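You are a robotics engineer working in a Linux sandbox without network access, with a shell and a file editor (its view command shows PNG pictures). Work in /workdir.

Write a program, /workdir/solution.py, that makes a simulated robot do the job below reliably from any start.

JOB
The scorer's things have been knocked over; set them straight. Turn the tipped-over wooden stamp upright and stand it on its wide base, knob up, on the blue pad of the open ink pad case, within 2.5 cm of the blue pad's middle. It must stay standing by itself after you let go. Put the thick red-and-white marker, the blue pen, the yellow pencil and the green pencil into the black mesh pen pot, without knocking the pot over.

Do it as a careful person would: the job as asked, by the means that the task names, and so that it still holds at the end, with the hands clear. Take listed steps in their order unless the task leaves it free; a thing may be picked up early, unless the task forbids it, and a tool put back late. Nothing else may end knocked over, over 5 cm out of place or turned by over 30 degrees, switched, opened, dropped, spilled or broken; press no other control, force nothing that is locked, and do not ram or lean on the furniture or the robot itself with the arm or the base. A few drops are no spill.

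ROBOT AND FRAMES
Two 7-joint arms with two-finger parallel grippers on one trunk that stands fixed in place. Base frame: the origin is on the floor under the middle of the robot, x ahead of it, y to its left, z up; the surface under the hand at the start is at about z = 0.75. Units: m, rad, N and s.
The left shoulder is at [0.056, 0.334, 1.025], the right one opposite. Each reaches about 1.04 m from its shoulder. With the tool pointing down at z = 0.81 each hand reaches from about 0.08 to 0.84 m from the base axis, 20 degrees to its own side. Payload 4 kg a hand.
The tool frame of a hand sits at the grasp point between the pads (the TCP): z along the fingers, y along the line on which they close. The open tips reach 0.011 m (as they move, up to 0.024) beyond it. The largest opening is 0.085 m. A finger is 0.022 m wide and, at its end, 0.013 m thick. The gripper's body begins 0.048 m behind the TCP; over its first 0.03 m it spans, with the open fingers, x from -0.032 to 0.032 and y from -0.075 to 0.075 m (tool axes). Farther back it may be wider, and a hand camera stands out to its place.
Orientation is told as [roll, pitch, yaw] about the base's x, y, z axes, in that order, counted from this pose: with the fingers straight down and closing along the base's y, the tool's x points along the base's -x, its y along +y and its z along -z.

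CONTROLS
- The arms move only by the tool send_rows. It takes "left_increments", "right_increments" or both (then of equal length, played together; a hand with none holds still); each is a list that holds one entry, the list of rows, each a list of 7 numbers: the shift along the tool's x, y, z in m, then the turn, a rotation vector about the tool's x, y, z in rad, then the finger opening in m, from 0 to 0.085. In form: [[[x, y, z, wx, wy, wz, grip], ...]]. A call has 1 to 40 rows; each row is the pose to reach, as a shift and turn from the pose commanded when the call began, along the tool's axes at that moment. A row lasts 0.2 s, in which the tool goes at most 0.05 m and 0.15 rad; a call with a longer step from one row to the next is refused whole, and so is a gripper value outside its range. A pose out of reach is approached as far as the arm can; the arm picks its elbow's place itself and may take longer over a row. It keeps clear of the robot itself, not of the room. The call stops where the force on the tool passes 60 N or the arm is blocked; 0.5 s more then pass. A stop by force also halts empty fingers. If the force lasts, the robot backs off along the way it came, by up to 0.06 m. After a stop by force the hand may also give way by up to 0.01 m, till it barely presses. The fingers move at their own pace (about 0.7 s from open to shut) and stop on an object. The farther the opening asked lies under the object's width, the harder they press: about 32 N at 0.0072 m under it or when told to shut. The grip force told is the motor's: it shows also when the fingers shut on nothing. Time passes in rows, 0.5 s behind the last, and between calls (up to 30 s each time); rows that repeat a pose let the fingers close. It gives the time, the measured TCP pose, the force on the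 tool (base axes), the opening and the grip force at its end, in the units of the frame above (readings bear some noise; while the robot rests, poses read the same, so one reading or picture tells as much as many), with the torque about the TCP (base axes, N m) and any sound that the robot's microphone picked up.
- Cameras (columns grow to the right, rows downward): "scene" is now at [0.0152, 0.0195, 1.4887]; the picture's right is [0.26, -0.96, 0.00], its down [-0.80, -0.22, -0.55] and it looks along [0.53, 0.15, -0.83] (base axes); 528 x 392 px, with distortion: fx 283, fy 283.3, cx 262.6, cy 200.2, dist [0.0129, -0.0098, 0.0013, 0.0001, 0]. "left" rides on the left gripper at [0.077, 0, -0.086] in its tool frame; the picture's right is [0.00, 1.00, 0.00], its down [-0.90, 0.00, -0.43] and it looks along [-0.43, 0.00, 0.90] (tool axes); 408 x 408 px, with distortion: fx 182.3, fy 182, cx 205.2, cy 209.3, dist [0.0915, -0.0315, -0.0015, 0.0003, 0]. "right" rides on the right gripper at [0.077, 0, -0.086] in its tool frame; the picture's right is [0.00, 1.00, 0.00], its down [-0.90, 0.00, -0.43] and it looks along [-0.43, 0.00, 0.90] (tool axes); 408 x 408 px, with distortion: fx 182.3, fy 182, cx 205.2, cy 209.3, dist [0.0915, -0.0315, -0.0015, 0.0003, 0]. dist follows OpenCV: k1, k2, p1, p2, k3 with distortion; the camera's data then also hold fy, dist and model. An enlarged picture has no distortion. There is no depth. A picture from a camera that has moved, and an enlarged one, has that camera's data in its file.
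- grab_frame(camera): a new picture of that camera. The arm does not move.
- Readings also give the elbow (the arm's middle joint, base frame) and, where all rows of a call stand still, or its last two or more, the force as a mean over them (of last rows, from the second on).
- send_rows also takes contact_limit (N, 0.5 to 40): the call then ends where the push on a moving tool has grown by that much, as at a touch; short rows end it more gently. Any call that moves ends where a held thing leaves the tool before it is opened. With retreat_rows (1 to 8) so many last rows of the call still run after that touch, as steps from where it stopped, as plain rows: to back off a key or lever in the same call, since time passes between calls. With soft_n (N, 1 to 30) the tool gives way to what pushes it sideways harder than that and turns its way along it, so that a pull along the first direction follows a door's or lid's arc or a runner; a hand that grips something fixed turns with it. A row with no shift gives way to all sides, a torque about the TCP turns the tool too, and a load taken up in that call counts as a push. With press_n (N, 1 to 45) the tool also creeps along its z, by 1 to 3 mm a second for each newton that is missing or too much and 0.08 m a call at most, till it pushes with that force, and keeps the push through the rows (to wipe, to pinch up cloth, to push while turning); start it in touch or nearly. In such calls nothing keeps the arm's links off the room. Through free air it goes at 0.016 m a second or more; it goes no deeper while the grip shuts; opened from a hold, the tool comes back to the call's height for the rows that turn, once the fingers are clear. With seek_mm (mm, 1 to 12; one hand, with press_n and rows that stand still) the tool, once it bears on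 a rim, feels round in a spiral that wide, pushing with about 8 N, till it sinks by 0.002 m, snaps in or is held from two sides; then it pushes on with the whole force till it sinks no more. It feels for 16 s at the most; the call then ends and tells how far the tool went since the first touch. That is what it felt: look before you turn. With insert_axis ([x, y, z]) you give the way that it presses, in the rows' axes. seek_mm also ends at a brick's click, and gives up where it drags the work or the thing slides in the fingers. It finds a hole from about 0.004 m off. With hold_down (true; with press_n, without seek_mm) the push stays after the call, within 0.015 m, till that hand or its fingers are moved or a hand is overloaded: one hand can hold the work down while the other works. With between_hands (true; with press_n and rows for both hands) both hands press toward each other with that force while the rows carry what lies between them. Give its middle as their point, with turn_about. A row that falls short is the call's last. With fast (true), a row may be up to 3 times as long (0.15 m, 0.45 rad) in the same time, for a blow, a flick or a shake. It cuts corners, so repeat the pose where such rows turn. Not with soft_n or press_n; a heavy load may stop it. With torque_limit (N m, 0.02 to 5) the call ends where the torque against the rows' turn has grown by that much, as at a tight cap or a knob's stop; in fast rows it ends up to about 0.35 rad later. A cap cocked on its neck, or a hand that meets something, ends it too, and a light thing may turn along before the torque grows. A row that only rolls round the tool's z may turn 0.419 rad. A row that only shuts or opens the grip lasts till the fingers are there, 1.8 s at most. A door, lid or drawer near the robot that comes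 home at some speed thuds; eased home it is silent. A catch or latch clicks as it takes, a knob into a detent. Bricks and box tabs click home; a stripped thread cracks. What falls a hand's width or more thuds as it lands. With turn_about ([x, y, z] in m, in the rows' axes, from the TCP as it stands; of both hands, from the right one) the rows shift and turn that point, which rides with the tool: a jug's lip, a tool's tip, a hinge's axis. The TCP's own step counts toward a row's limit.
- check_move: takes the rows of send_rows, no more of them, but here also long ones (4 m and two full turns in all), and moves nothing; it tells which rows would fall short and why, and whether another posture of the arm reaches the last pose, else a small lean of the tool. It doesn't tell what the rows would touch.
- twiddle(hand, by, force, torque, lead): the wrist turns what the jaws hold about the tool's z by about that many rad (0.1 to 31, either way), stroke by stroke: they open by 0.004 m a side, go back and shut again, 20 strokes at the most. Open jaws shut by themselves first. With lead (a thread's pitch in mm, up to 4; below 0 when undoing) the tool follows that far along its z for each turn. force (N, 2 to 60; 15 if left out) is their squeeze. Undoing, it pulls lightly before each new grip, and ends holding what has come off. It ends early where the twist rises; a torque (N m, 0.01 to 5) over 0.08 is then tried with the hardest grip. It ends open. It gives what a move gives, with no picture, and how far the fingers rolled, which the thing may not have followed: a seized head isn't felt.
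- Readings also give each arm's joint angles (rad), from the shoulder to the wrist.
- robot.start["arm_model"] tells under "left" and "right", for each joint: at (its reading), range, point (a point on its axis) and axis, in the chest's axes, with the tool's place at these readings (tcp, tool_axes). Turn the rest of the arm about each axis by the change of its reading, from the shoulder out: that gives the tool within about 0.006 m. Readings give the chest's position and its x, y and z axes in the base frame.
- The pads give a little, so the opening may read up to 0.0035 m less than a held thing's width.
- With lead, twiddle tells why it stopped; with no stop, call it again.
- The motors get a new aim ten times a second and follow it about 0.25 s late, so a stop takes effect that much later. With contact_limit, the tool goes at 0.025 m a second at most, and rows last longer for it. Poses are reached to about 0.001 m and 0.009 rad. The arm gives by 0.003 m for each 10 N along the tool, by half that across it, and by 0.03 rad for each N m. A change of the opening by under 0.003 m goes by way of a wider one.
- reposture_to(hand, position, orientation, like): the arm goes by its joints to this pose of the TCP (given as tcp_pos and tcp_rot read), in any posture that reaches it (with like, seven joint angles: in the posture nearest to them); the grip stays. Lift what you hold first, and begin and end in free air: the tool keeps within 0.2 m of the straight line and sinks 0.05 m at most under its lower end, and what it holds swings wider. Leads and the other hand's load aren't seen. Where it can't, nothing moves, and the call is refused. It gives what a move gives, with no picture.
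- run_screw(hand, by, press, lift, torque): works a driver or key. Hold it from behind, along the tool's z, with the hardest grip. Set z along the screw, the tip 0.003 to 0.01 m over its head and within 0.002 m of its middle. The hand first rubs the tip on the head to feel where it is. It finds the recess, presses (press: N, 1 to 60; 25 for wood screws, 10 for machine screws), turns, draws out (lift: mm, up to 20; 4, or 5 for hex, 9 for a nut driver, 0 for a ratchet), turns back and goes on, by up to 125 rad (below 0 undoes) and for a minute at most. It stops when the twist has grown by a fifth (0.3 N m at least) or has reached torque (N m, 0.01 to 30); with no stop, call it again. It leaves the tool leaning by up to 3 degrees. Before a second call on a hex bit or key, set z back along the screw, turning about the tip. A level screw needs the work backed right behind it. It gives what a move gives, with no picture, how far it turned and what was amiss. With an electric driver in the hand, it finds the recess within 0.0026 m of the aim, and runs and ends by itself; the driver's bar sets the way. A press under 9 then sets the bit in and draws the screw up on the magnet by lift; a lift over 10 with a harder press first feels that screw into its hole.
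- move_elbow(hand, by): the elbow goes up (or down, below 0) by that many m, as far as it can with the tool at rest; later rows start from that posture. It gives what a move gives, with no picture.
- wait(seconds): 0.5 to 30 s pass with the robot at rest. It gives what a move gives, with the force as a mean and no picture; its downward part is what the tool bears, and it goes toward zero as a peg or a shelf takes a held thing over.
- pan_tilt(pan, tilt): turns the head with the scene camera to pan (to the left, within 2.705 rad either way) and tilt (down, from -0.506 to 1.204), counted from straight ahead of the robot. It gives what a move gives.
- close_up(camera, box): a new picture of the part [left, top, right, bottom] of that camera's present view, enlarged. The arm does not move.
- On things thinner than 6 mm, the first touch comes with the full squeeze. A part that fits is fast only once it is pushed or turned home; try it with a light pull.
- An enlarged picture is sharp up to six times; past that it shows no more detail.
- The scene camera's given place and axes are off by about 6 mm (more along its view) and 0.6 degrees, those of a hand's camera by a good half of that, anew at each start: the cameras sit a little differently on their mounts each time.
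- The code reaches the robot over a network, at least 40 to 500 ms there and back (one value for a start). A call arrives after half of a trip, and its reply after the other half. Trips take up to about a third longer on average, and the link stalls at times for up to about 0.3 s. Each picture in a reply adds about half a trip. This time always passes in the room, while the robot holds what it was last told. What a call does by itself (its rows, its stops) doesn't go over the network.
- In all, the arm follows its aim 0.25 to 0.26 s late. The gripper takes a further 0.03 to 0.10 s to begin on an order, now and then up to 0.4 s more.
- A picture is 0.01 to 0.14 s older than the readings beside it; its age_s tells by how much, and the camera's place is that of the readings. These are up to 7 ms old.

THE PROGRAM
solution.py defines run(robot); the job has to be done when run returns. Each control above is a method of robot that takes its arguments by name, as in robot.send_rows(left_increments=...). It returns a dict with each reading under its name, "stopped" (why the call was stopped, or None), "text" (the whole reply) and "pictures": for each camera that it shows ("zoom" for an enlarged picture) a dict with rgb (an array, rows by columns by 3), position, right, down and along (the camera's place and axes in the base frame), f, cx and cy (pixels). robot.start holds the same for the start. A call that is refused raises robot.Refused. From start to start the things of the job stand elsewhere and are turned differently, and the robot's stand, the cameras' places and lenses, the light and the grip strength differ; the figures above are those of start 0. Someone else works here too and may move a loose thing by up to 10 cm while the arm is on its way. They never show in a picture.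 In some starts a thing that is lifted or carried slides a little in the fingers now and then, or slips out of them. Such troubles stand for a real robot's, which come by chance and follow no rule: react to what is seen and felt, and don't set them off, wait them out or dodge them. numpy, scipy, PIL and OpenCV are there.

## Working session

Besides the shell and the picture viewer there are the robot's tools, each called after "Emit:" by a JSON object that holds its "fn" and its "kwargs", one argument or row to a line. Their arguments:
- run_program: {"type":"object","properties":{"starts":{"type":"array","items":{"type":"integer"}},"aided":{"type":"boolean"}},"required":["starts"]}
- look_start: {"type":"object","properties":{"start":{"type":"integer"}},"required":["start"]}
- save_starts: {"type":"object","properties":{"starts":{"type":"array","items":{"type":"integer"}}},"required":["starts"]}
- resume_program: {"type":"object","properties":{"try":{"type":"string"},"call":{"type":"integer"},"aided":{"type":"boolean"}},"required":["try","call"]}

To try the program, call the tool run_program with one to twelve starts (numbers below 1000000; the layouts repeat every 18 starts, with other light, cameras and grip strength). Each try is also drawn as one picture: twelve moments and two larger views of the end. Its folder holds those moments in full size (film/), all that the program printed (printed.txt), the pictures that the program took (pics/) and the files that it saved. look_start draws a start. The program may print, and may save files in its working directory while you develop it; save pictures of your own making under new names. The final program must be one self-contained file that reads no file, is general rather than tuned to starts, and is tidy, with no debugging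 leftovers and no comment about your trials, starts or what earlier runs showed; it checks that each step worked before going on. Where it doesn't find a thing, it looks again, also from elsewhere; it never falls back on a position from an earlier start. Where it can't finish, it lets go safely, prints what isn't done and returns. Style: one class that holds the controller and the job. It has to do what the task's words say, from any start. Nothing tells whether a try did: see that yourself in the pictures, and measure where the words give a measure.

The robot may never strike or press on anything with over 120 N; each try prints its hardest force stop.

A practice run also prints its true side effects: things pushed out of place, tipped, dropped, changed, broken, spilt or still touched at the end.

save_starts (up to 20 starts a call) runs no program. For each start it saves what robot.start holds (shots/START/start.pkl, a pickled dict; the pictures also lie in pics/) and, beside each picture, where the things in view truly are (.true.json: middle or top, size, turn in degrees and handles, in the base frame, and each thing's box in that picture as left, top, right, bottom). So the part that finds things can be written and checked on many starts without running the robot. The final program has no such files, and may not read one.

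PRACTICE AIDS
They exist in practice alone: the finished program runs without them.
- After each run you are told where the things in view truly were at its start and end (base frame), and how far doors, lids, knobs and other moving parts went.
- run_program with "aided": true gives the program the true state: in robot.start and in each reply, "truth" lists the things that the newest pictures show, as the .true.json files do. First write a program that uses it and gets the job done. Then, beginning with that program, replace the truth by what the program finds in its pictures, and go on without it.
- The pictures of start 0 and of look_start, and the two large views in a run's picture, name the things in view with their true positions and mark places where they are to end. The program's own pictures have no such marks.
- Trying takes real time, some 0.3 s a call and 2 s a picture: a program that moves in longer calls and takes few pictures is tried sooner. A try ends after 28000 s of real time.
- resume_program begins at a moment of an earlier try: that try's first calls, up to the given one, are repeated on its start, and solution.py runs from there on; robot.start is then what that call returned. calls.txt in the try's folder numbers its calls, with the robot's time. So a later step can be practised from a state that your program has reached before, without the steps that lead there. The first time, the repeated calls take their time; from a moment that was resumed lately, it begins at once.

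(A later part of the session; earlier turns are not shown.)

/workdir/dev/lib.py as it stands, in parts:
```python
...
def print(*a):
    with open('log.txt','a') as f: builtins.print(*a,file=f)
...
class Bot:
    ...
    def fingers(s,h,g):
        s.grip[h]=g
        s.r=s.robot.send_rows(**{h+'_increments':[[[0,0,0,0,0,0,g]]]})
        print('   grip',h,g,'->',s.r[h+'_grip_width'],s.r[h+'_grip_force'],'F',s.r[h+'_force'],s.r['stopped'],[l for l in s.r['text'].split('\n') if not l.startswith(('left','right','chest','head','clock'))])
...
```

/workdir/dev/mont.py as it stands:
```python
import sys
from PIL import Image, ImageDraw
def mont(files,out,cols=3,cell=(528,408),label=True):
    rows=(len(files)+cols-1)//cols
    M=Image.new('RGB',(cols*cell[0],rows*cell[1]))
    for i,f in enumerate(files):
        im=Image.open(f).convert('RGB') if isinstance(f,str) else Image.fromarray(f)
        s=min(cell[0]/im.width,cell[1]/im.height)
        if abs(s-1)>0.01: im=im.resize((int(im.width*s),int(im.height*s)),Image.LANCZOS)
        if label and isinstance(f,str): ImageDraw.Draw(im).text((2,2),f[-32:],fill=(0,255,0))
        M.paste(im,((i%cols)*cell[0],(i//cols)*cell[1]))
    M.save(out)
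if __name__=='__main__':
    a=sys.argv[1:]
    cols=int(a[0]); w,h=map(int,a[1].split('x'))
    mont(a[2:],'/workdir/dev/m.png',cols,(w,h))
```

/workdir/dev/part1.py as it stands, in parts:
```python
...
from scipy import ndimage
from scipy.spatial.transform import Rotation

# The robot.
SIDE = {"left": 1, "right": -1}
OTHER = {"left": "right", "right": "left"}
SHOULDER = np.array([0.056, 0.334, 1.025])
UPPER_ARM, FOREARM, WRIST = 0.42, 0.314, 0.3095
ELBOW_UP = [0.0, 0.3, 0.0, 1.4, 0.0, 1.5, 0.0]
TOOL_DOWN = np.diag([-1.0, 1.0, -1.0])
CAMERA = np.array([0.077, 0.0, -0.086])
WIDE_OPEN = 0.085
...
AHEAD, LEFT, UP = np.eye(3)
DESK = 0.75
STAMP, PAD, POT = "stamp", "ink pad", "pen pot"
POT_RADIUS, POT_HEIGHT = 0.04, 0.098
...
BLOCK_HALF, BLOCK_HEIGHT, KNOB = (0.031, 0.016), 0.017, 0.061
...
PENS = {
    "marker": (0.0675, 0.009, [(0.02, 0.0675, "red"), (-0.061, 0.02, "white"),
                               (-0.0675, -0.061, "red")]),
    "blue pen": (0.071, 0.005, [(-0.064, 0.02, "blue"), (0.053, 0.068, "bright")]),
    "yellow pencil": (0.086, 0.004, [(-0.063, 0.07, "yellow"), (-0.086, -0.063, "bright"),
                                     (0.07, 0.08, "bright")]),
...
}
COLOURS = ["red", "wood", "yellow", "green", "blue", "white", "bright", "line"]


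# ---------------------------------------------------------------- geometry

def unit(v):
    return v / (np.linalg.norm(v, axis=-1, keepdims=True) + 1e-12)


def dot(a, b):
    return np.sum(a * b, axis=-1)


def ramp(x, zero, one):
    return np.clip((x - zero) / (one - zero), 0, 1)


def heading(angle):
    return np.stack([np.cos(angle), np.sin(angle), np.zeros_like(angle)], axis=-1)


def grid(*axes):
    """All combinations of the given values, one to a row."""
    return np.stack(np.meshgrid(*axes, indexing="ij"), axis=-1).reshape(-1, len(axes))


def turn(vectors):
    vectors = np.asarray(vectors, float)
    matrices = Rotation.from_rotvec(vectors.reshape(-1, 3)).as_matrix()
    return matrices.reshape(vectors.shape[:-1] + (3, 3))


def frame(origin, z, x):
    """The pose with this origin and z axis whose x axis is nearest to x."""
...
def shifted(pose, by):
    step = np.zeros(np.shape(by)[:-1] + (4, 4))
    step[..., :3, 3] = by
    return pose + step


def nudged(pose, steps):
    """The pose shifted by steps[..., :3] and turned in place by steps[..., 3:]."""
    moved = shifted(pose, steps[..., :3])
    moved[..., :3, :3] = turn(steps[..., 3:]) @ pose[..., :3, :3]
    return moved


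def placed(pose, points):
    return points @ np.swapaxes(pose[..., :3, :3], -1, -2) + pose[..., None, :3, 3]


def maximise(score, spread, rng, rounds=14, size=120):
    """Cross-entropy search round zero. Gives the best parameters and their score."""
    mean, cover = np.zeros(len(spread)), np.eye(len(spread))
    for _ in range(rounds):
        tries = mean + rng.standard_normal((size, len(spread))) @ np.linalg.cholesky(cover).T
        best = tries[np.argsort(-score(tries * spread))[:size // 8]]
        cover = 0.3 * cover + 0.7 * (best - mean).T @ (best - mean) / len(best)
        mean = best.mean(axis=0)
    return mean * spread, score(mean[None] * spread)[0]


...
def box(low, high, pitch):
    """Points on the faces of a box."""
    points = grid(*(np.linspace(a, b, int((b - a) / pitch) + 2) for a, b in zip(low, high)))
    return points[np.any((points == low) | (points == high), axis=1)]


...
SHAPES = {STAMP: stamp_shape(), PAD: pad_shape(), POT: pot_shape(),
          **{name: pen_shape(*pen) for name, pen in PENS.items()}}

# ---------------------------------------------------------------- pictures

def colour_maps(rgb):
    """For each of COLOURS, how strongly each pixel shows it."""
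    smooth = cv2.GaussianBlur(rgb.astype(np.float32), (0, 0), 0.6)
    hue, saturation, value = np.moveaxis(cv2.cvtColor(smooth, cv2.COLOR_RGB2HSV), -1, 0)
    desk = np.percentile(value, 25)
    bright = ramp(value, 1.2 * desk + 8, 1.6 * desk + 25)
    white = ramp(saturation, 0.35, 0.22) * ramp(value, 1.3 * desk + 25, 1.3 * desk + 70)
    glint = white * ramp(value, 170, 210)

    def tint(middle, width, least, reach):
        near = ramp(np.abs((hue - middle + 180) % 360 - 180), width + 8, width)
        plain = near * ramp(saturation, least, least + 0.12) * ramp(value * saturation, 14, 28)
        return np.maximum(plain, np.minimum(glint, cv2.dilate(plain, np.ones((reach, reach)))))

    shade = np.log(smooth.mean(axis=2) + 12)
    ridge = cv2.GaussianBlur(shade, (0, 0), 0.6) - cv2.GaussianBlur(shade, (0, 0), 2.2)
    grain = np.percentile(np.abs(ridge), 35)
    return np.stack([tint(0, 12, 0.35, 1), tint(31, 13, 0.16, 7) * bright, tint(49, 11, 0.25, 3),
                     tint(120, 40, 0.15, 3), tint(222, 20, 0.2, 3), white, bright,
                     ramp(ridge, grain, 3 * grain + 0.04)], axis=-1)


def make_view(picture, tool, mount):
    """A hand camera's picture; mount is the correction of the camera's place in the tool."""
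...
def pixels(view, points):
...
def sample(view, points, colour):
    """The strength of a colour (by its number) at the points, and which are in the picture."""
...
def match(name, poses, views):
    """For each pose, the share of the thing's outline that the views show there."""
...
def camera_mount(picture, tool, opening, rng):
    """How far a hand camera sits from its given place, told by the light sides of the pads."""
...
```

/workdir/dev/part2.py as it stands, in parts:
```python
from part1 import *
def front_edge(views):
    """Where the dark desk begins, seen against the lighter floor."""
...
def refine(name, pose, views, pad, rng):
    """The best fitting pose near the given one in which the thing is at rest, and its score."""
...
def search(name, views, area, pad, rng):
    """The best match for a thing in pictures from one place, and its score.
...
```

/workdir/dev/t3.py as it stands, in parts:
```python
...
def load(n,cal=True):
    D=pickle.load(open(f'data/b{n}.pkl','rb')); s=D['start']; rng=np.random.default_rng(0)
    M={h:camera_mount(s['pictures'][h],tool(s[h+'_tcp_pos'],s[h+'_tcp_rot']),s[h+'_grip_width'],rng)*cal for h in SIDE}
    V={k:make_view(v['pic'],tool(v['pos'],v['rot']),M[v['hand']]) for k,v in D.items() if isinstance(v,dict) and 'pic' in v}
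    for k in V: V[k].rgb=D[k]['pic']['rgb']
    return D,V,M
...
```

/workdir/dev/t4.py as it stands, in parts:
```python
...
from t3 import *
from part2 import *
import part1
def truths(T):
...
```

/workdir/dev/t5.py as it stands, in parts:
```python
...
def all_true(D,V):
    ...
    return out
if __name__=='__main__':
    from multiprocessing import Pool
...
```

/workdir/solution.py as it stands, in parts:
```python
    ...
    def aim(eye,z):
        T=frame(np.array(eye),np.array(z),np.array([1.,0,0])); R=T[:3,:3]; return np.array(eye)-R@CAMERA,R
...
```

View /workdir/dev/m.png

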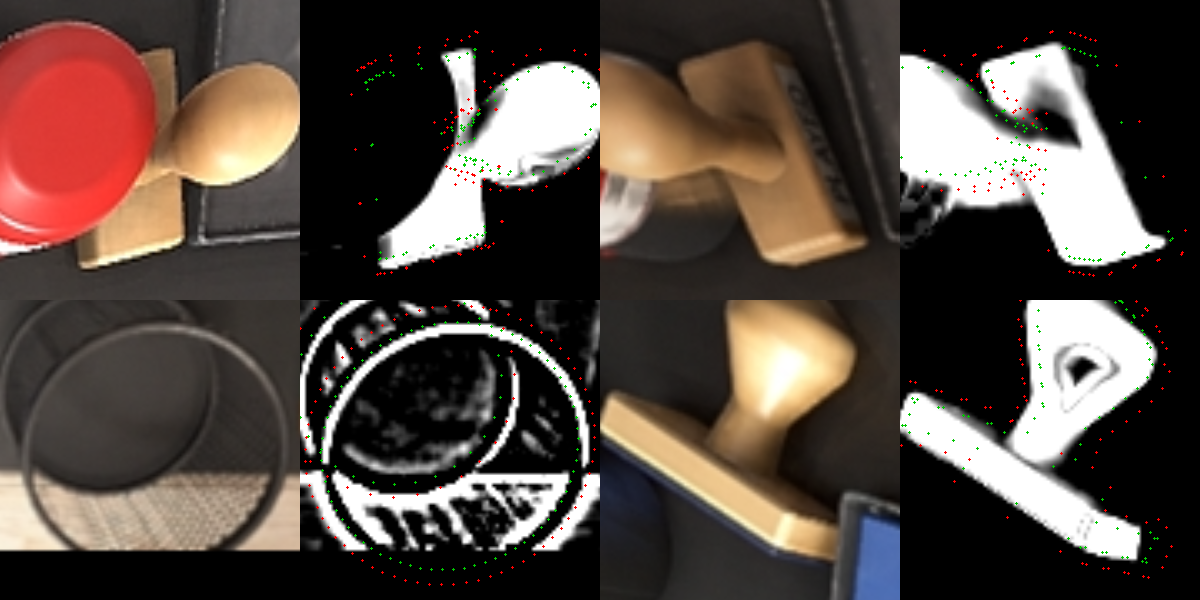

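```bash
cd /workdir; python3 - <<'E'
s=open('dev/part1.py').read()
s=s.replace('''    grain = np.percentile(np.abs(ridge), 35)
''','''    ridge *= 1 - 2 * (cv2.GaussianBlur(bright, (0, 0), 4) > 0.55)  # dark lines on light ground
    grain = np.percentile(np.abs(ridge), 35)
''')
s=s.replace('''COLOURS = [''','''# The least share of its outline that a picture has to show of a thing.
LEAST_MATCH = {STAMP: 0.45, PAD: 0.4, POT: 0.42, "marker": 0.65, "blue pen": 0.7,
               "yellow pencil": 0.55, "green pencil": 0.5}
COLOURS = [''')
s=s.replace('''

# ---------------------------------------------------------------- geometry
''','''
# The map of heights over the desk: its corner, cell size and number of cells.
MAP_CORNER, CELL, MAP_SIZE = np.array([0.1, -0.96]), 0.004, (210, 500)
CLUTTER_HEIGHT = 0.06
FREE_DEPTH = 0.39  # farther behind the desk's front edge, tall things may stand

# Where the two cameras look from, as (x, left camera's y, right camera's y).
STATIONS = [(0.47, 0.42, -0.2), (0.42, 0.62, -0.45), (0.52, 0.25, -0.05), (0.4, 0.1, -0.65)]
# Shift and turn for each row.
FREE, LOADED, CAREFUL = (0.045, 0.14), (0.022, 0.1), (0.004, 0.03)
TRIES = 8


# ---------------------------------------------------------------- geometry
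''')
s=s.replace('''def maximise(''','''def rotation_between(a, b):
    """The rotation vector that takes pose a's axes to pose b's, in a's axes."""
    return Rotation.from_matrix(np.swapaxes(a[..., :3, :3], -1, -2) @ b[..., :3, :3]).as_rotvec()


def blend(start, end, shares, laps):
    """Axes between two poses: z swings the short way and rolls, with extra laps if asked."""
    axis = np.cross(start[:3, 2], end[:3, 2])
    swing = unit(axis) * np.arctan2(np.linalg.norm(axis), start[:3, 2] @ end[:3, 2])
    roll = rotation_between(turn(swing) @ start[:3, :3], end)[2] + 2 * np.pi * laps
    shares = shares[..., None]
    return turn(shares * swing) @ start[:3, :3] @ turn(shares * roll[..., None] * UP)


def subdivide(knots, pace):
    """Evenly timed poses along the knots, eased at both ends, within the pace of a row."""
    effort = np.maximum(np.linalg.norm(np.diff(knots[:, :3, 3], axis=0), axis=1) / pace[0],
                        np.linalg.norm(rotation_between(knots[:-1], knots[1:]), axis=1) / pace[1])
    clock = np.r_[0, np.cumsum(effort + 1e-6)]
    speeds = np.r_[0.4, 0.8, np.ones(max(int(np.ceil(clock[-1] - 2.4)), 0)), 0.8, 0.4, 0]
    times = np.minimum(np.cumsum(speeds) / speeds.sum(), 1) * clock[-1]
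    poses = np.tile(np.eye(4), (len(times), 1, 1))
    poses[:, :3, :3] = Slerp(clock, Rotation.from_matrix(knots[:, :3, :3]))(times).as_matrix()
    poses[:, :3, 3] = np.column_stack([np.interp(times, clock, v) for v in knots[:, :3, 3].T])
    return poses


def maximise(''')
s=s.replace('import Rotation\n','import Rotation, Slerp\n')
open('dev/part1.py','w').write(s)
E
cat >> dev/part2.py <<'E'


def search_in_pot(name, views, pot, rng):
    """The best match for a pen that leans in the pot, and its score."""
    half, radius, _ = PENS[name]
    room = POT_RADIUS - 0.002 - radius

    def leaning(values):
        foot_angle, foot_share, rim_angle, rim_share, lift, end = values.T
        foot = heading(foot_angle) * room * np.clip(foot_share, 0, 1)[:, None]
        foot[:, 2] = 0.004 + np.clip(lift, 0, 0.05)
        rim = heading(rim_angle) * room * np.clip(rim_share, 0, 1)[:, None] + POT_HEIGHT * UP
        axis = unit(rim - foot)
        return frame(pot[:3, 3] + foot + half * axis, axis * end[:, None], AHEAD)

    angles = np.arange(40) * np.pi / 20
    tries = grid(angles[::2], [0.3, 0.7, 1], angles, [1], [0], [-1, 1])
    fits = []
    for start in tries[np.argsort(-match(name, leaning(tries), views))[:3]]:
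        step, score = maximise(lambda d, start=start: match(name, leaning(start + d), views),
                               np.array([0.25, 0.2, 0.1, 0.15, 0.005, 0]), rng)
        fits.append((leaning((start + step)[None])[0], score))
    return max(fits, key=lambda fit: fit[1])


def refine_held(name, held, tool, view, rng):
    """The pose in the tool of a thing that may have slid or turned in the fingers."""
    def moved(steps):
        return nudged(np.eye(4), steps) @ held

    spread = np.array([0.003, 0.001, 0.002, 0.03, 0.08, 0.03])
    step, _ = maximise(lambda d: match(name, tool @ moved(d), [view])
                       - 0.004 * np.sum((d / spread) ** 2, axis=1), spread, rng)
    return moved(step) if match(name, (tool @ moved(step))[None], [view])[0] > 0.35 else held


# ---------------------------------------------------------------- room to move

CELLS = grid(*(corner + CELL * np.arange(count) for corner, count in zip(MAP_CORNER, MAP_SIZE)),
             [DESK]).reshape(*MAP_SIZE, 3)


def cells_under(points):
    index = np.rint((points[..., :2] - MAP_CORNER) / CELL).astype(int)
    return np.clip(index[..., 0], 0, MAP_SIZE[0] - 1), np.clip(index[..., 1], 0, MAP_SIZE[1] - 1)


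def disc(radius):
    return cv2.getStructuringElement(cv2.MORPH_ELLIPSE, (2 * round(radius / CELL) + 1,) * 2)


def clutter_in(view, poses):
    """The cells in which the view shows something other than the job's things, and all it shows."""
    busy = (view.maps[..., :COLOURS.index("bright")].max(axis=2) > 0.3).astype(np.uint8)
    for name, pose in poses.items():
        spots = pixels(view, placed(pose, SHAPES[name].body))
        if name != POT and np.abs(spots).max() < 2000:
            hull = cv2.convexHull(spots.astype(np.int32))
            cv2.fillConvexPoly(busy, hull, 0)
            cv2.polylines(busy, [hull], True, 0, 7)
    taken, seen = sample(SimpleNamespace(**{**vars(view), "maps": busy[..., None]}), CELLS, 0)
    taken = cv2.morphologyEx(taken * seen, cv2.MORPH_OPEN, disc(0.004))
    return cv2.dilate(cv2.morphologyEx(taken, cv2.MORPH_CLOSE, disc(0.012)), disc(0.004)) > 0, seen


def reach_of_tips(opening):
    """How far the finger tips stand beyond the TCP; they advance as they shut."""
    return np.sqrt(0.0575 ** 2 - (0.037 - (WIDE_OPEN - opening) / 2) ** 2) - 0.033


def hand_points(opening, pitch):
    """Points on the fingers, the gripper, the wrist and the camera, in the tool frame."""
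    tip, gap = reach_of_tips(opening), opening / 2
    finger = [box([-0.011, gap, tip - 0.04], [0.011, gap + 0.011, tip], pitch / 2),
              box([-0.013, gap, tip - 0.05], [0.013, gap + 0.022, tip - 0.03], pitch),
              box([-0.014, gap, tip - 0.07], [0.014, gap + 0.032, tip - 0.045], pitch),
              box([-0.02, 0, -0.1], [0.02, 0.064 + gap / 4, -0.052], pitch)]
    body = [box([-0.035, -0.04, -0.14], [0.035, 0.04, -0.055], pitch * 1.5),
            box([-0.045, -0.045, -0.35], [0.045, 0.045, -0.14], pitch * 2.5),
            box([0.04, -0.022, -0.11], [0.098, 0.022, -0.068], pitch),
            box([0.03, -0.047, -0.17], [0.085, 0.047, -0.135], pitch * 1.5)]
    return np.vstack(finger + [points * [1, -1, 1] for points in finger] + body)


def depth_in(heights, points):
    """How far the deepest of the points lies under the map of heights."""
    return np.max(heights[cells_under(points)] - points[..., 2], axis=-1)


def crowding(room, poses, points):
    """The cost of having the points, carried by each pose, in or near other things."""
    points = placed(poses, points)
    tight, near, wide = (depth_in(heights, points) for heights in room)
    return (10 * ramp(tight, 0, 0.002) + 10 * ramp(tight, 0, 0.05)
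            + 1.5 * ramp(near, -0.002, 0.01) + 0.4 * ramp(wide, -0.002, 0.02))


def strain(hand, paths, roll=None):
    """The cost of bringing the arm, elbow up, near its limits along each path of the tool.

    roll is the wrist's roll at the start of the path, if the arm is there already.
    """
    x, y, z, position = np.moveaxis(paths[..., :3, :], -1, 0)
    line = position - WRIST * z - SHOULDER * [1, SIDE[hand], 1]
    span, line = np.linalg.norm(line, axis=-1), unit(line)
    above = unit(UP - line * line[..., 2:])
    cosine = np.clip((FOREARM ** 2 + span ** 2 - UPPER_ARM ** 2) / (2 * FOREARM * span), -1, 1)
    forearm = line * cosine[..., None] - above * np.sqrt(1 - cosine ** 2)[..., None]
    across = np.cross(above, line)
    bend = np.arccos(np.clip(dot(forearm, z), -1, 1))
    wring = np.arctan2(dot(z, across), dot(z, np.cross(across, forearm)))
    rolls = np.unwrap(np.arctan2(dot(forearm, y), dot(forearm, x)))
    if roll is not None:
        rolls += 2 * np.pi * np.round((roll - rolls[..., :1]) / (2 * np.pi))
    excess = [(span - 0.66) / 0.03, (0.38 - span) / 0.05, (bend - 1.75) / 0.12, (0.6 - bend) / 0.2,
              (np.abs(wring) - 1.9) / 0.4, (np.abs(rolls) - 2.6) / 0.25]
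    return np.sum(np.maximum(excess, 0) ** 2, axis=0).max(axis=-1)


def grasp_options(name, pose, direct):
    """Tool poses in which to take a thing, the opening for each and a cost.

    The tool leans toward the end that is to be on top, and its camera faces the other end.
    With direct false, the grasps are those that serve to move the thing on the desk.
    """
    axis = pose[:3, 2]
    standing = axis[2] > 0.8
    overs = heading(np.arange(16) * np.pi / 8) if standing else [unit(UP - axis * axis[2])]
    # Top end, lean in degrees, place on the axis, depth of the tips, width, cost.
    if name in PENS:
        half, radius, _ = PENS[name]
        leans = (20, 30, 36, 42) if direct else (0, 20, 35)
        places = half - np.array([0.025, 0.036, 0.048, 0.06] if direct else [0.02, 0.04, 0.06])
        holds = [(end, lean, end * place, (radius - 0.001 - 0.011 * np.sin(np.radians(lean)))
                  / np.cos(np.radians(lean)), 2 * radius,
                  abs(lean - 36 * direct) / 30 + 15 * abs(half - place - 0.036))
                 for end in (1, -1) for lean in leans for place in places]
    else:
        leans = (60, 75, 90) if standing else (30, 38, 46)
        holds = [(1, lean, KNOB, 0.008, 0.033, abs(lean - leans[1]) / 40) for lean in leans]
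        if not direct and not standing:
            holds += [(end, lean * end, 0.01, depth, 2 * BLOCK_HALF[0], 0.5 - 40 * depth)
                      for end in (1, -1) for lean in (0, 12) for depth in (-0.008, 0.002)]
    options = []
    for over in overs:
        for end, lean, place, depth, width, cost in holds:
            cos, sin = np.cos(np.radians(lean)), np.sin(np.radians(lean))
            along = -cos * over - sin * end * axis
            origin = pose[:3, 3] + place * axis + (depth - reach_of_tips(width)) * along
            grasp = frame(origin, along, sin * over - cos * end * axis)
            options += [(grasp, min(width + gap, WIDE_OPEN), cost + extra)
                        for gap, extra in ((0.022, 0), (0.012, 0.6))]
    return options
E
cat > dev/part3.py <<'E'
from part2 import *


# ---------------------------------------------------------------- the job

class DeskTidier:
    """Controls the robot and does the job."""

    def __init__(self, robot):
        self.robot = robot
        self.reply = robot.start
        self.rng = np.random.default_rng(0)
        self.aim = {hand: self.measured(hand) for hand in SIDE}
        self.opening = {hand: WIDE_OPEN for hand in SIDE}
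        self.mount = {hand: camera_mount(robot.start["pictures"][hand], self.aim[hand],
                                         self.width(hand), self.rng) for hand in SIDE}
        self.poses = {}  # where each thing was last seen
        self.potted = set()
        self.front = None  # x of the desk's front edge
        self.clutter = np.zeros(MAP_SIZE, bool)
        self.station = 0

    # ------------------------------------------------------------ moving

    def measured(self, hand):
        pose = shifted(np.eye(4), self.reply[f"{hand}_tcp_pos"])
        pose[:3, :3] = Rotation.from_euler("xyz", self.reply[f"{hand}_tcp_rot"]).as_matrix() @ TOOL_DOWN
        return pose

    def width(self, hand):
        return self.reply[f"{hand}_grip_width"]

    def rows(self, hand, poses):
        steps = np.linalg.inv(self.aim[hand]) @ poses
        rows = np.c_[steps[:, :3, 3], rotation_between(np.eye(4), steps),
                     np.full(len(steps), self.opening[hand])]
        return {f"{hand}_increments": [rows.tolist()]}

    def reachable(self, hand, knots):
        try:
            return "every row is in reach" in self.robot.check_move(**self.rows(hand, knots))["text"]
        except self.robot.Refused:
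            return False

    def follow(self, hand, knots, pace, **limits):
        """Moves the tool through the knots. Tells whether it got to the last one."""
        poses = subdivide(np.array([self.aim[hand], *knots]), pace)
        for part in np.array_split(poses, (len(poses) + 39) // 40):
            self.reply = self.robot.send_rows(**self.rows(hand, part), **limits)
            self.aim[hand], now = part[-1], self.measured(hand)
            if (self.reply["stopped"] or np.linalg.norm((now - part[-1])[:3, 3]) > 0.012
                    or np.linalg.norm(rotation_between(now, part[-1])) > 0.06):
                self.aim[hand] = now
                return False
        return True

    def shift(self, hand, by, pace=LOADED, **limits):
        return self.follow(hand, [shifted(self.aim[hand], by)], pace, **limits)

    def set_fingers(self, hand, opening):
        self.opening[hand] = opening
        self.reply = self.robot.send_rows(**self.rows(hand, self.aim[hand][None]))

    def reposture(self, hand, pose):
        """Goes to a pose high over the desk, in the posture with the elbow up."""
        angles = Rotation.from_matrix(pose[:3, :3] @ TOOL_DOWN).as_euler("xyz")
        try:
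            self.reply = self.robot.reposture_to(hand=hand, position=pose[:3, 3].tolist(),
                                                 orientation=angles.tolist(), like=ELBOW_UP)
        except self.robot.Refused:
            return False
        self.aim[hand] = self.measured(hand)
        return not self.reply["stopped"]

    def room(self, without=None):
        """Maps of the heights on the desk, widened by a tight, a near and a wide margin."""
        heights = np.where(self.clutter, DESK + CLUTTER_HEIGHT, DESK - 0.004).astype(np.float32)
        for name, pose in self.poses.items():
            if name != without:
                points = placed(pose, SHAPES[name].body)
                np.maximum.at(heights, cells_under(points), points[:, 2])
        heights[CELLS[..., 0] > self.front + FREE_DEPTH] = DESK + 0.6
        return [cv2.dilate(heights, disc(margin)) for margin in (0.004, 0.012, 0.028)]

    def route(self, hand, start, end, room, load=None):
        """The best way from start to end, as knots, and its cost.

        load holds the points of a carried thing in the tool frame. It is kept low and away
        from the desk's edge, so that it comes to no harm if it is lost.
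        """
        loaded = load is not None
        body = np.vstack([hand_points(0.05, 0.035), load[::4]]) if loaded else hand_points(0.085, 0.035)
        middle = load.mean(axis=0) if loaded else np.zeros(3)
        times = np.linspace(0, 1, 24 if loaded else 10)
        laps, delay, bow = grid([-1, 0, 1], [0, 0.4, 0.7] if loaded else [0],
                                [-0.12, -0.06, 0, 0.06, 0.12] if loaded else [-0.1, 0]).T[..., None]
        paths = np.tile(np.eye(4), (len(laps), len(times), 1, 1))
        paths[..., :3, :3] = blend(start, end, ramp(times, delay, 1), laps)
        first, last = placed(start, middle[None]), placed(end, middle[None])
        centres = first + times[:, None] * (last - first) + (bow * np.sin(np.pi * times) ** 0.7)[..., None] * AHEAD
        paths[..., :3, 3] = centres - paths[..., :3, :3] @ middle
        level = paths[..., 2, 3]
        lowest = level + depth_in(room[2], placed(paths, body)) + (0.02 if loaded else 0.05)
        lowest = ndimage.maximum_filter1d(lowest, 3, mode="nearest")
        lowest[:, [0, -1]] = np.maximum(lowest, level)[:, [0, -1]]
        slopes = lowest[:, None] - 0.025 * np.abs(np.subtract.outer(*[np.arange(len(times))] * 2))
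        paths[..., 2, 3] = slopes.max(axis=2) if loaded else np.maximum(lowest, level)

        at_start = np.allclose(start, self.aim[hand], atol=0.003)
        roll = -SIDE[hand] * self.reply[f"{hand}_joint angles"][6] if at_start else None
        turns = rotation_between(paths[:, :-1].reshape(-1, 4, 4), paths[:, 1:].reshape(-1, 4, 4))
        turns = np.linalg.norm(turns, axis=1).reshape(len(paths), -1)
        steps = np.linalg.norm(np.diff(paths[..., :3, 3], axis=1), axis=2)
        seconds = 0.2 * np.maximum(steps / LOADED[0], turns / LOADED[1])
        risk = 0.05 + 10 * ramp(turns, 0.5, 1.5)
        if loaded:
            x, _, z = np.moveaxis(placed(paths[:, 1:], middle[None])[:, :, 0], -1, 0)
            risk = risk + (z - DESK) * (0.6 + 2 * ramp(x - self.front, 0.16, 0.02))
        costs = strain(hand, paths, roll) + dot(seconds, risk)
        return paths[np.argmin(costs)], costs.min()

    def travel(self, hand, pose):
        """Takes the empty hand to a pose high over the desk."""
        if np.allclose(pose, self.aim[hand], atol=0.003):
            return True
        self.opening[hand] = WIDE_OPEN
        knots, _ = self.route(hand, self.aim[hand], pose, self.room())
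        if self.follow(hand, [*knots, pose], FREE):
            return True
        self.shift(hand, max(DESK + 0.33 - self.aim[hand][2, 3], 0) * UP)
        return self.reposture(hand, pose)

    @staticmethod
    def looking(hand, eye, way):
        """The tool pose that puts the camera at the eye, the fingers pointing that way."""
        pose = frame(np.array(eye), np.array(way), AHEAD)
        return shifted(pose, -pose[:3, :3] @ CAMERA)

    def park(self, hand):
        return self.travel(hand, self.looking(hand, [0.42, 0.62 * SIDE[hand], 1.2], [0.3, 0, -1]))

    # ------------------------------------------------------------ looking

    def look(self, hand, part=None):
        if part is None:
            picture = self.robot.grab_frame(camera=hand)["pictures"][hand]
        else:
            picture = self.robot.close_up(camera=hand, box=part)["pictures"]["zoom"]
        return make_view(picture, self.aim[hand], self.mount[hand])

    def spot(self, name, groups, area):
        """Looks for a thing in groups of views, first where it was. Tells whether it is there."""
        pad, fits = self.poses.get(PAD), []
        if name in self.poses and name != STAMP:
            fits = [refine(name, self.poses[name], views, pad, self.rng) for views in groups]
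        if all(score < LEAST_MATCH[name] + 0.15 for _, score in fits):
            fits += [search(name, views, area, pad, self.rng) for views in groups]
        pose, score = max(fits, key=lambda fit: fit[1])
        if score >= LEAST_MATCH[name]:
            self.poses[name] = pose
        return score >= LEAST_MATCH[name]

    def survey(self):
        """Looks over the whole desk with both hands, each time from the next station."""
        x, *ys = STATIONS[self.station % len(STATIONS)]
        self.station += 1
        stands = {hand: self.looking(hand, [x, y, 1.22], [0.3 + 2 * (0.47 - x), 0, -1])
                  for hand, y in zip(SIDE, ys)}
        for hand in sorted(SIDE, key=lambda h: SIDE[h] * (self.aim[h] - stands[h])[1, 3]):
            (self.reposture if self.front is None else self.travel)(hand, stands[hand])
        groups = [[self.look(hand, [left, 0, left + 240, 240]) for left in (0, 168)] for hand in SIDE]
        views = groups[0] + groups[1]
        if self.front is None:
            self.front = front_edge(views)
        area = (self.front - 0.01, self.front + FREE_DEPTH, -0.9, 1.0)
        for name in (PAD, POT, STAMP, *PENS):
            if name not in self.potted:
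                self.spot(name, groups, area)
        taken, seen = np.swapaxes([clutter_in(view, self.poses) for view in views], 0, 1)
        self.note_clutter(np.all(taken | ~seen, axis=0), seen.any(axis=0))

    def note_clutter(self, taken, seen):
        on_desk = seen & (CELLS[..., 0] > self.front + 0.015)
        self.clutter[on_desk] = taken[on_desk]

    def area_round(self, name):
        x, y, _ = placed(self.poses[name], SHAPES[name].body).mean(axis=0)
        return max(x - 0.16, self.front - 0.01), x + 0.16, y - 0.16, y + 0.16

    def inspect(self, name):
        """Looks at a thing's last known place from close above. Gives the view if it is there."""
        if name not in self.poses:
            return None
        target = placed(self.poses[name], SHAPES[name].body).mean(axis=0) * [1, 1, 0] + DESK * UP
        hand = "left" if target[1] > 0 else "right"
        shoulder = SHOULDER * [1, SIDE[hand], 0]
        out = (target - shoulder) * [1, 1, 0] - 0.02 * AHEAD
        eye = shoulder + out * min(1, 0.6 / np.linalg.norm(out)) + (DESK + 0.34) * UP
        self.park(OTHER[hand])
        self.travel(hand, self.looking(hand, eye, target - eye))
        view = self.look(hand, [104, 20, 304, 220])
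        return view if self.spot(name, [[view]], self.area_round(name)) else None

    def find(self, name):
        """A close view of the thing; where it is missing, the desk is searched again."""
        for _ in range(len(STATIONS)):
            view = self.inspect(name)
            if view:
                return view
            self.poses.pop(name, None)
            self.survey()
        return self.inspect(name)

    def check_pot(self, names):
        """Finds the pot and sees which of these pens are in it."""
        view = self.find(POT)
        for name in names if view else ():
            pose, score = search_in_pot(name, [view], self.poses[POT], self.rng)
            _, beside = search(name, [view], self.area_round(POT), self.poses.get(PAD), self.rng)
            if score > 0.3 and not (beside > LEAST_MATCH[name] and beside > score):
                self.potted.add(name)
                self.poses[name] = pose
            else:
                self.potted.discard(name)

    def check_pad(self):
        """Finds the ink pad and the stamp, if that is near it."""
        view = self.find(PAD)
        if view and not self.spot(STAMP, [[view]], self.area_round(PAD)) and self.done(STAMP):
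            del self.poses[STAMP]

    def done(self, name):
        if name in PENS:
            return name in self.potted
        return (STAMP in self.poses and PAD in self.poses and self.poses[STAMP][2, 2] > 0.95
                and np.linalg.norm((self.poses[STAMP] - self.poses[PAD])[:2, 3]) < 0.018)

    # ------------------------------------------------------------ planning

    def places_in_pot(self, name, held):
        """Poses in which to let go of a pen, each with the way up to its entry, and a cost."""
        half, radius, _ = PENS[name]
        pot, count = self.poses[POT][:3, 3], 4000
        mouth, foot = (heading(self.rng.uniform(0, 2 * np.pi, count))
                       * self.rng.uniform(0, POT_RADIUS - radius - 0.008, (count, 1))
                       for _ in range(2))
        drop = self.rng.uniform(0.012, 0.04, count)
        foot[:, 2], mouth[:, 2] = drop, POT_HEIGHT
        axis = unit(mouth - foot)
        gaps = POT_RADIUS - 0.003 - radius - np.maximum(np.hypot(*mouth.T[:2]), np.hypot(*foot.T[:2]))
        costs = 3 * ramp(gaps, 0.018, 0) ** 2 + 20 * drop + 2 * ramp(axis[:, 2], 0.96, 0.9)
        top = DESK + POT_HEIGHT
        for other in self.potted - {name}:
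            length, thickness, _ = PENS[other]
            line = placed(self.poses[other], np.linspace(-length, length, 40)[:, None] * UP)
            offsets = line - (pot + foot)[:, None]
            offsets -= np.maximum(dot(offsets, axis[:, None]), 0)[..., None] * axis[:, None]
            gaps = np.linalg.norm(offsets, axis=2).min(axis=1) - radius - thickness
            costs += 3 * ramp(gaps, 0.012, 0) ** 2 + 3 * ramp(gaps, 0, -0.01)
            top = max(top, line[:, 2].max())
        best = np.repeat(np.argsort(costs)[:40], 12)
        end = -np.sign(held[:3, 2] @ held[:3, 3])
        poses = frame((pot + foot + half * axis)[best], end * axis[best],
                      heading(self.rng.uniform(0, 2 * np.pi, len(best))))
        rise = axis * ((top + 0.02 - DESK - drop) / axis[:, 2])[:, None]
        return poses, rise[best], costs[best]

    def places_on_pad(self):
        """Poses for the stamp in the middle of the blue, its block roughly along the pad."""
        pad, (skew, flip) = self.poses[PAD], grid(np.linspace(-0.6, 0.6, 13), [0, np.pi]).T
        poses = frame(pad[:3, 3], UP, heading(skew + flip) @ pad[:3, :3].T)
        return poses, np.tile(0.04 * UP, (len(poses), 1)), 3 * skew ** 2

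    def places_on_desk(self, name, lying, room):
        """Free places for a thing that lay like this, from which it is easy to take again."""
        count = 500
        spots = self.rng.uniform([self.front + 0.1, -0.45, 0], [self.front + 0.24, 0.6, 0], (count, 3))
        poses = nudged(lying, np.c_[spots - lying[:3, 3], self.rng.uniform(-np.pi, np.pi, (count, 1)) * UP])
        body = SHAPES[name].body[::3]
        poses = shifted(poses, (DESK - placed(poses, body)[..., 2].min(axis=1))[:, None] * UP)
        grasp, opening, _ = min(grasp_options(name, lying, True), key=lambda option: option[2])
        again = poses @ np.linalg.inv(lying) @ grasp
        goal = self.poses.get(PAD if name == STAMP else POT, lying)
        costs = (crowding(room, poses, body) + 2 * ramp(depth_in(room[2], placed(poses, body)), 0, 0.01)
                 + crowding(room, again, hand_points(opening, 0.02))
                 + np.minimum(*(strain(hand, again[:, None]) for hand in SIDE))
                 + 2 * np.linalg.norm((poses - goal)[:, :2, 3], axis=1))
        return poses, np.tile(0.04 * UP, (count, 1)), costs

    def deliveries(self, name, hand, start, held, direct, room):
        """Ways to take a held thing from the start to its goal, or else to a place on the desk."""
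        if not direct:
            places, rises, costs = self.places_on_desk(name, self.poses[name], room)
        elif name == STAMP:
            places, rises, costs = self.places_on_pad()
        else:
            places, rises, costs = self.places_in_pot(name, held)
        tools = places @ np.linalg.inv(held)
        costs = costs + crowding(room, tools, hand_points(self.release_width(name), 0.012))
        guess = (costs + strain(hand, np.stack([shifted(tools, rises), tools], axis=1))
                 + 0.1 * np.linalg.norm(rotation_between(start, tools), axis=1))
        if not direct:
            guess += 2 * np.linalg.norm((tools - start)[:, :3, 3], axis=1)
        ways = []
        for _ in range(4):
            best = np.argmin(guess)
            carry, cost = self.route(hand, start, shifted(tools[best], rises[best]), room,
                                     placed(held, SHAPES[name].body))
            ways.append(SimpleNamespace(
                name=name, hand=hand, held=held, direct=direct, carry=carry, place=places[best],
                rise=rises[best], release=tools[best],
                cost=cost + costs[best] + strain(hand, tools[best][None])))
            guess[np.linalg.norm(rotation_between(tools[best], tools), axis=1) < 0.35] += 100
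        return ways

    @staticmethod
    def release_width(name):
        return 2 * PENS[name][1] + 0.022 if name in PENS else 0.06

    def options(self, name, direct):
        """Ways to take a thing and deliver it, with their costs."""
        pose, room = self.poses[name], self.room(without=name)
        grasps = grasp_options(name, pose, direct)
        tools = np.array([grasp for grasp, _, _ in grasps])
        costs = np.array([cost + crowding(room, grasp, hand_points(opening, 0.01))
                          for grasp, opening, cost in grasps])
        plans = []
        for hand in SIDE:
            guess = costs + strain(hand, np.stack([shifted(tools, 0.08 * UP), tools], axis=1))
            for _ in range(5):
                best = np.argmin(guess)
                if guess[best] > 40:
                    break
                grasp, opening, _ = grasps[best]
                for plan in self.deliveries(name, hand, grasp, np.linalg.inv(grasp) @ pose, direct, room):
                    plan.grasp, plan.opening = grasp, opening
                    plan.cost += guess[best] + (0 if direct else 5)
                    plans.append(plan)
                alike = np.linalg.norm(rotation_between(grasp, tools), axis=1) < 0.3
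                guess[alike & (np.linalg.norm((tools - grasp)[:, :3, 3], axis=1) < 0.006)] += 100
                guess[alike] += 0.3
        return plans

    def plan(self, name):
        """The cheapest way for which the arm has the reach. The other hand is parked for it."""
        plans = self.options(name, True)
        if all(plan.cost > 7 for plan in plans):
            plans += self.options(name, False)
        for plan in sorted(plans, key=lambda plan: plan.cost)[:12]:
            hand = plan.hand
            self.park(OTHER[hand])
            hover = shifted(plan.grasp, 0.07 * UP)
            plan.approach = [*self.route(hand, self.aim[hand], hover, self.room())[0], hover]
            if self.reachable(hand, np.array([*plan.approach, plan.grasp, *plan.carry, plan.release])):
                return plan
        return None

    # ------------------------------------------------------------ handling

    def holding(self, hand):
        return self.width(hand) > 0.003

    def pick(self, plan):
        """Takes the thing, if it is still between the fingers when they are down."""
        name, hand = plan.name, plan.hand
        self.opening[hand] = plan.opening
        if not self.follow(hand, plan.approach, FREE):
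            return False
        spare = reach_of_tips(plan.opening - 0.022) - reach_of_tips(plan.opening)
        if not self.follow(hand, [shifted(plan.grasp, -0.004 * UP)], CAREFUL, contact_limit=3):
            if self.aim[hand][2, 3] > plan.grasp[2, 3] + 0.006:
                return False
            self.shift(hand, (0.001 + spare) * UP, CAREFUL)
        pose, score = refine(name, self.poses[name], [self.look(hand)], self.poses.get(PAD), self.rng)
        pinch = placed(np.linalg.inv(plan.held), 0.015 * UP[None])
        offset = placed(np.linalg.inv(self.measured(hand)) @ pose, pinch)[0] - 0.015 * UP
        if score < 0.6 * LEAST_MATCH[name] or np.abs(offset).max() > 0.009:
            return False
        self.set_fingers(hand, 0.0)
        plan.held = shifted(plan.held, offset * [1, 0, 1])
        return self.holding(hand) and self.shift(hand, 0.015 * UP, CAREFUL) and self.holding(hand)

    def line_up(self, plan):
        """Looks at the goal and at the held thing, and tells whether the plan still fits."""
        name, hand = plan.name, plan.hand
        goal = PAD if name == STAMP else POT
        view, before = self.look(hand), self.poses[goal]
        plan.held = refine_held(name, plan.held, self.measured(hand), view, self.rng)
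        if not self.spot(goal, [[view]], self.area_round(goal)):
            return False
        moved = (self.poses[goal] - before)[:3, 3]
        for other in self.potted if goal == POT else ():
            self.poses[other] = shifted(self.poses[other], moved)
        plan.place = shifted(plan.place, moved)
        turned = goal == PAD and abs(self.poses[goal][:3, 0] @ before[:3, 0]) < 0.98
        return np.linalg.norm(moved) < 0.015 and not turned

    def lower(self, plan):
        """Brings the thing down into its place, looking on the way. Tells whether it is there."""
        hand = plan.hand
        to_mouth = 0.3 if plan.name == STAMP else (
            (DESK + POT_HEIGHT - placed(plan.place, SHAPES[plan.name].body)[:, 2].min()) / plan.rise[2])
        for share, next_share in ((1, to_mouth), (to_mouth, 0)):
            if plan.direct and not self.line_up(plan):
                return False
            tool = plan.place @ np.linalg.inv(plan.held)
            sets_down = next_share == 0 and (plan.name == STAMP or not plan.direct)
            end = shifted(tool, -0.008 * UP if sets_down else next_share * plan.rise)
            if not self.follow(hand, [shifted(tool, share * plan.rise), end], CAREFUL, contact_limit=2.5):
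                return self.holding(hand) and self.aim[hand][2, 3] < tool[2, 3] + 0.008
        return self.holding(hand)

    def deliver(self, plan):
        """Carries the held thing to its place. Failing that, it is put down on the desk."""
        name, hand = plan.name, plan.hand
        for attempt in range(6):
            arrived = self.follow(hand, [*plan.carry, shifted(plan.release, plan.rise)], LOADED)
            if arrived and self.holding(hand) and self.lower(plan):
                return True
            if not self.holding(hand):
                return False
            if arrived:
                self.follow(hand, [shifted(plan.release, plan.rise)], LOADED)
            ways = self.deliveries(name, hand, self.aim[hand], plan.held, plan.direct and attempt < 3,
                                   self.room(without=name))
            plan = next((way for way in sorted(ways, key=lambda way: way.cost)
                         if self.reachable(hand, np.array([*way.carry, way.release]))), plan)
        self.shift(hand, (DESK - self.aim[hand][2, 3]) * UP, CAREFUL, contact_limit=2.5)
        return False

    def let_go(self, hand, opening):
        """Opens the fingers and draws them back from between whatever stands there."""
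        self.set_fingers(hand, opening)
        self.shift(hand, 0.02 * UP - 0.04 * self.aim[hand][:3, 2])

    def put_away(self, name):
        """One try at bringing a thing to its goal, or to where it is easier to take."""
        view = self.find(name)
        if not view or self.done(name):
            return
        self.note_clutter(*clutter_in(view, self.poses))
        plan = self.plan(name)
        if plan is None:
            self.survey()
            return
        hand = plan.hand
        if not self.pick(plan):
            self.set_fingers(hand, plan.opening)
            self.shift(hand, 0.07 * UP)
            return
        delivered = self.deliver(plan)
        self.poses[name] = self.aim[hand] @ plan.held
        self.let_go(hand, max(plan.opening, self.release_width(name)))
        if not delivered:
            self.survey()
        if name == STAMP:
            self.check_pad()
        else:
            self.check_pot(self.potted | {name})

    def work(self):
        self.survey()
        tries = dict.fromkeys((STAMP, *PENS), TRIES)
        for _ in range(3):
            for name in tries:
                goal = PAD if name == STAMP else POT
                while tries[name] and not self.done(name):
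                    tries[name] -= 1
                    if goal in self.poses or self.find(goal):
                        self.put_away(name)
            self.check_pad()
            if all(self.done(name) or not tries[name] for name in tries):
                break
        for hand in SIDE:
            self.park(hand)
        missing = [name for name in tries if not self.done(name)]
        print("Not done: " + ", ".join(missing) if missing else "All is in its place.")


def run(robot):
    DeskTidier(robot).work()
E
cat > dev/build.py <<'E'
parts=[open(f'/workdir/dev/part{i}.py').read() for i in (1,2,3)]
s=parts[0].rstrip('\n')+'\n\n\n'+parts[1].replace('from part1 import *\n','').strip('\n')+'\n\n\n'+parts[2].replace('from part2 import *\n','').strip('\n')+'\n'
open('/workdir/dev/sol.py','w').write(s)
E
python3 dev/build.py; wc -l dev/sol.py
```

```text
1051 dev/sol.py
```

```bash
cd /workdir; cat > dev/t8.py <<'E'
import sys,time; sys.path.insert(0,'dev')
import t5,sol
from sol import *
from mont import mont
def mock(n):
    D,V,M=t5.load(n); t=DeskTidier(SimpleNamespace(start=D['start'])); t.poses=t5.all_true(D,V)
    views=[v for k,v in V.items() if k[:2]=='s0']; t.front=front_edge(views)
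    taken,seen=np.swapaxes([clutter_in(v,t.poses) for v in views],0,1); t.note_clutter(np.all(taken|~seen,axis=0),seen.any(axis=0))
    return t
def desc(p):
    g=p.grasp; r=p.release; f=lambda T:f"{np.degrees(np.arccos(-T[2,2])):.0f}@{np.degrees(np.arctan2(T[1,2],T[0,2])):.0f}"
    return f"{p.hand[0]} {p.cost:.1f} {'' if p.direct else 'RELOC'} {f(g)}->{f(r)}"
def one(n):
    t=mock(n); h=t.room()[0]; out=f'{n}: '
    for name in (STAMP,*PENS):
        t0=time.time(); P=t.options(name,True)
        if all(p.cost>7 for p in P): P+=t.options(name,False)
        P.sort(key=lambda p:p.cost); out+=f"| {name[:3]} {desc(P[0]) if P else None} {time.time()-t0:.0f}s "
        if name==STAMP: t.poses[STAMP]=t.poses[PAD].copy()
        else: del t.poses[name]
    return out,np.dstack([(np.clip((h[::-1,::-1][20:160,40:420]-0.74)/0.12,0,1)*255).astype(np.uint8)]*3)
if __name__=='__main__':
    from multiprocessing import Pool
    R=Pool(2).map(one,t5.ALL)
    for r in R: print(r[0])
    mont([r[1] for r in R],'dev/m.png',3,(384,144))
E
OMP_NUM_THREADS=1 OPENBLAS_NUM_THREADS=1 python3 dev/t8.py
```

```text
0: | sta l 8.2 RELOC 1@-81->1@105 5s | mar l 2.2  20@9->68@-100 2s | blu l 1.2  36@80->43@-89 3s | yel r 5.5 RELOC 0@0->0@0 6s | gre r 1.0  36@-65->43@113 3s 
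2: | sta l 3.3  24@119->60@-100 0s | mar l 1.3  36@130->43@-78 1s | blu l 6.4 RELOC 0@0->0@0 4s | yel r 2.4  36@34->51@116 2s | gre r 1.4  30@84->48@-63 2s 
109: | sta l 6.3 RELOC 1@-70->1@-89 5s | mar l 1.2  36@-113->48@0 3s | blu l 1.1  36@-46->57@-95 2s | yel l 1.1  42@-13->51@-100 2s | gre r 0.8  36@89->46@-51 2s 
111: | sta l 17.9  29@112->60@16 3s | mar l 1.1  36@-45->55@-69 2s | blu l 6.6  20@-58->60@-84 2s | yel r 0.9  36@-57->44@88 2s | gre r 0.8  36@107->48@-40 2s 
113: | sta l 6.2 RELOC 1@-70->1@-132 4s | mar l 1.3  36@-60->51@-90 3s | blu l 4.3  20@7->64@-97 2s | yel r 1.0  36@99->42@-76 2s | gre r 6.2  20@-14->76@-70 2s 
114: | sta l 0.8  29@110->60@-102 0s | mar l 1.1  36@79->57@-87 2s | blu r 1.7  20@36->66@-77 2s | yel r 0.7  36@-69->49@105 2s | gre l 1.2  36@-95->49@19 3s 
115: | sta l 1.2  18@99->60@38 0s | mar l 1.3  36@-56->59@-90 2s | blu l 1.4  36@58->49@-94 2s | yel r 2.0  20@-100->69@72 2s | gre r 0.9  36@-127->47@71 2s 
117: | sta r 0.5  37@110->52@-71 0s | mar l 1.5  36@-38->57@-87 2s | blu l 6.2 RELOC 0@-0->0@0 6s | yel r 0.8  36@-88->47@89 2s | gre r 1.3  30@119->62@-59 2s 
118: | sta r 0.5  37@110->52@-106 0s | mar l 1.3  36@-80->53@-124 2s | blu l 1.6  36@-47->53@-115 3s | yel r 1.1  36@85->40@-80 2s | gre r 11.0  20@176->70@84 5s 
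119: | sta l 0.1  15@-68->15@-76 2s | mar l 5.4  36@175->59@-90 2s | blu l 1.1  36@-32->50@-80 1s | yel r 1.2  30@-99->57@68 2s | gre r 0.7  36@-58->48@99 3s 
121: | sta r 2.0  45@110->44@-67 0s | mar l 1.3  36@106->59@-81 2s | blu l 1.0  36@67->51@-81 2s | yel l 1.2  36@-89->62@-87 3s | gre r 1.0  36@94->43@-87 2s 
123: | sta l 6.8 RELOC 6@143->6@62 3s | mar l 1.1  36@-66->56@-87 1s | blu l 6.4 RELOC 0@0->0@0 3s | yel r 5.7 RELOC 0@0->0@0 5s | gre r 0.9  36@-93->46@79 2s 
124: | sta r 11.5  45@110->44@71 3s | mar l 1.1  36@-36->55@-79 1s | blu l 1.1  36@87->59@-67 3s | yel r 1.3  20@109->58@-60 3s | gre r 0.8  36@130->39@-47 3s 
125: | sta l 7.1 RELOC 11@145->11@-91 3s | mar r 1.5  36@109->50@-47 4s | blu l 6.4 RELOC 0@0->0@0 5s | yel r 0.7  36@-106->44@84 3s | gre r 1.4  36@118->42@-62 2s 
```

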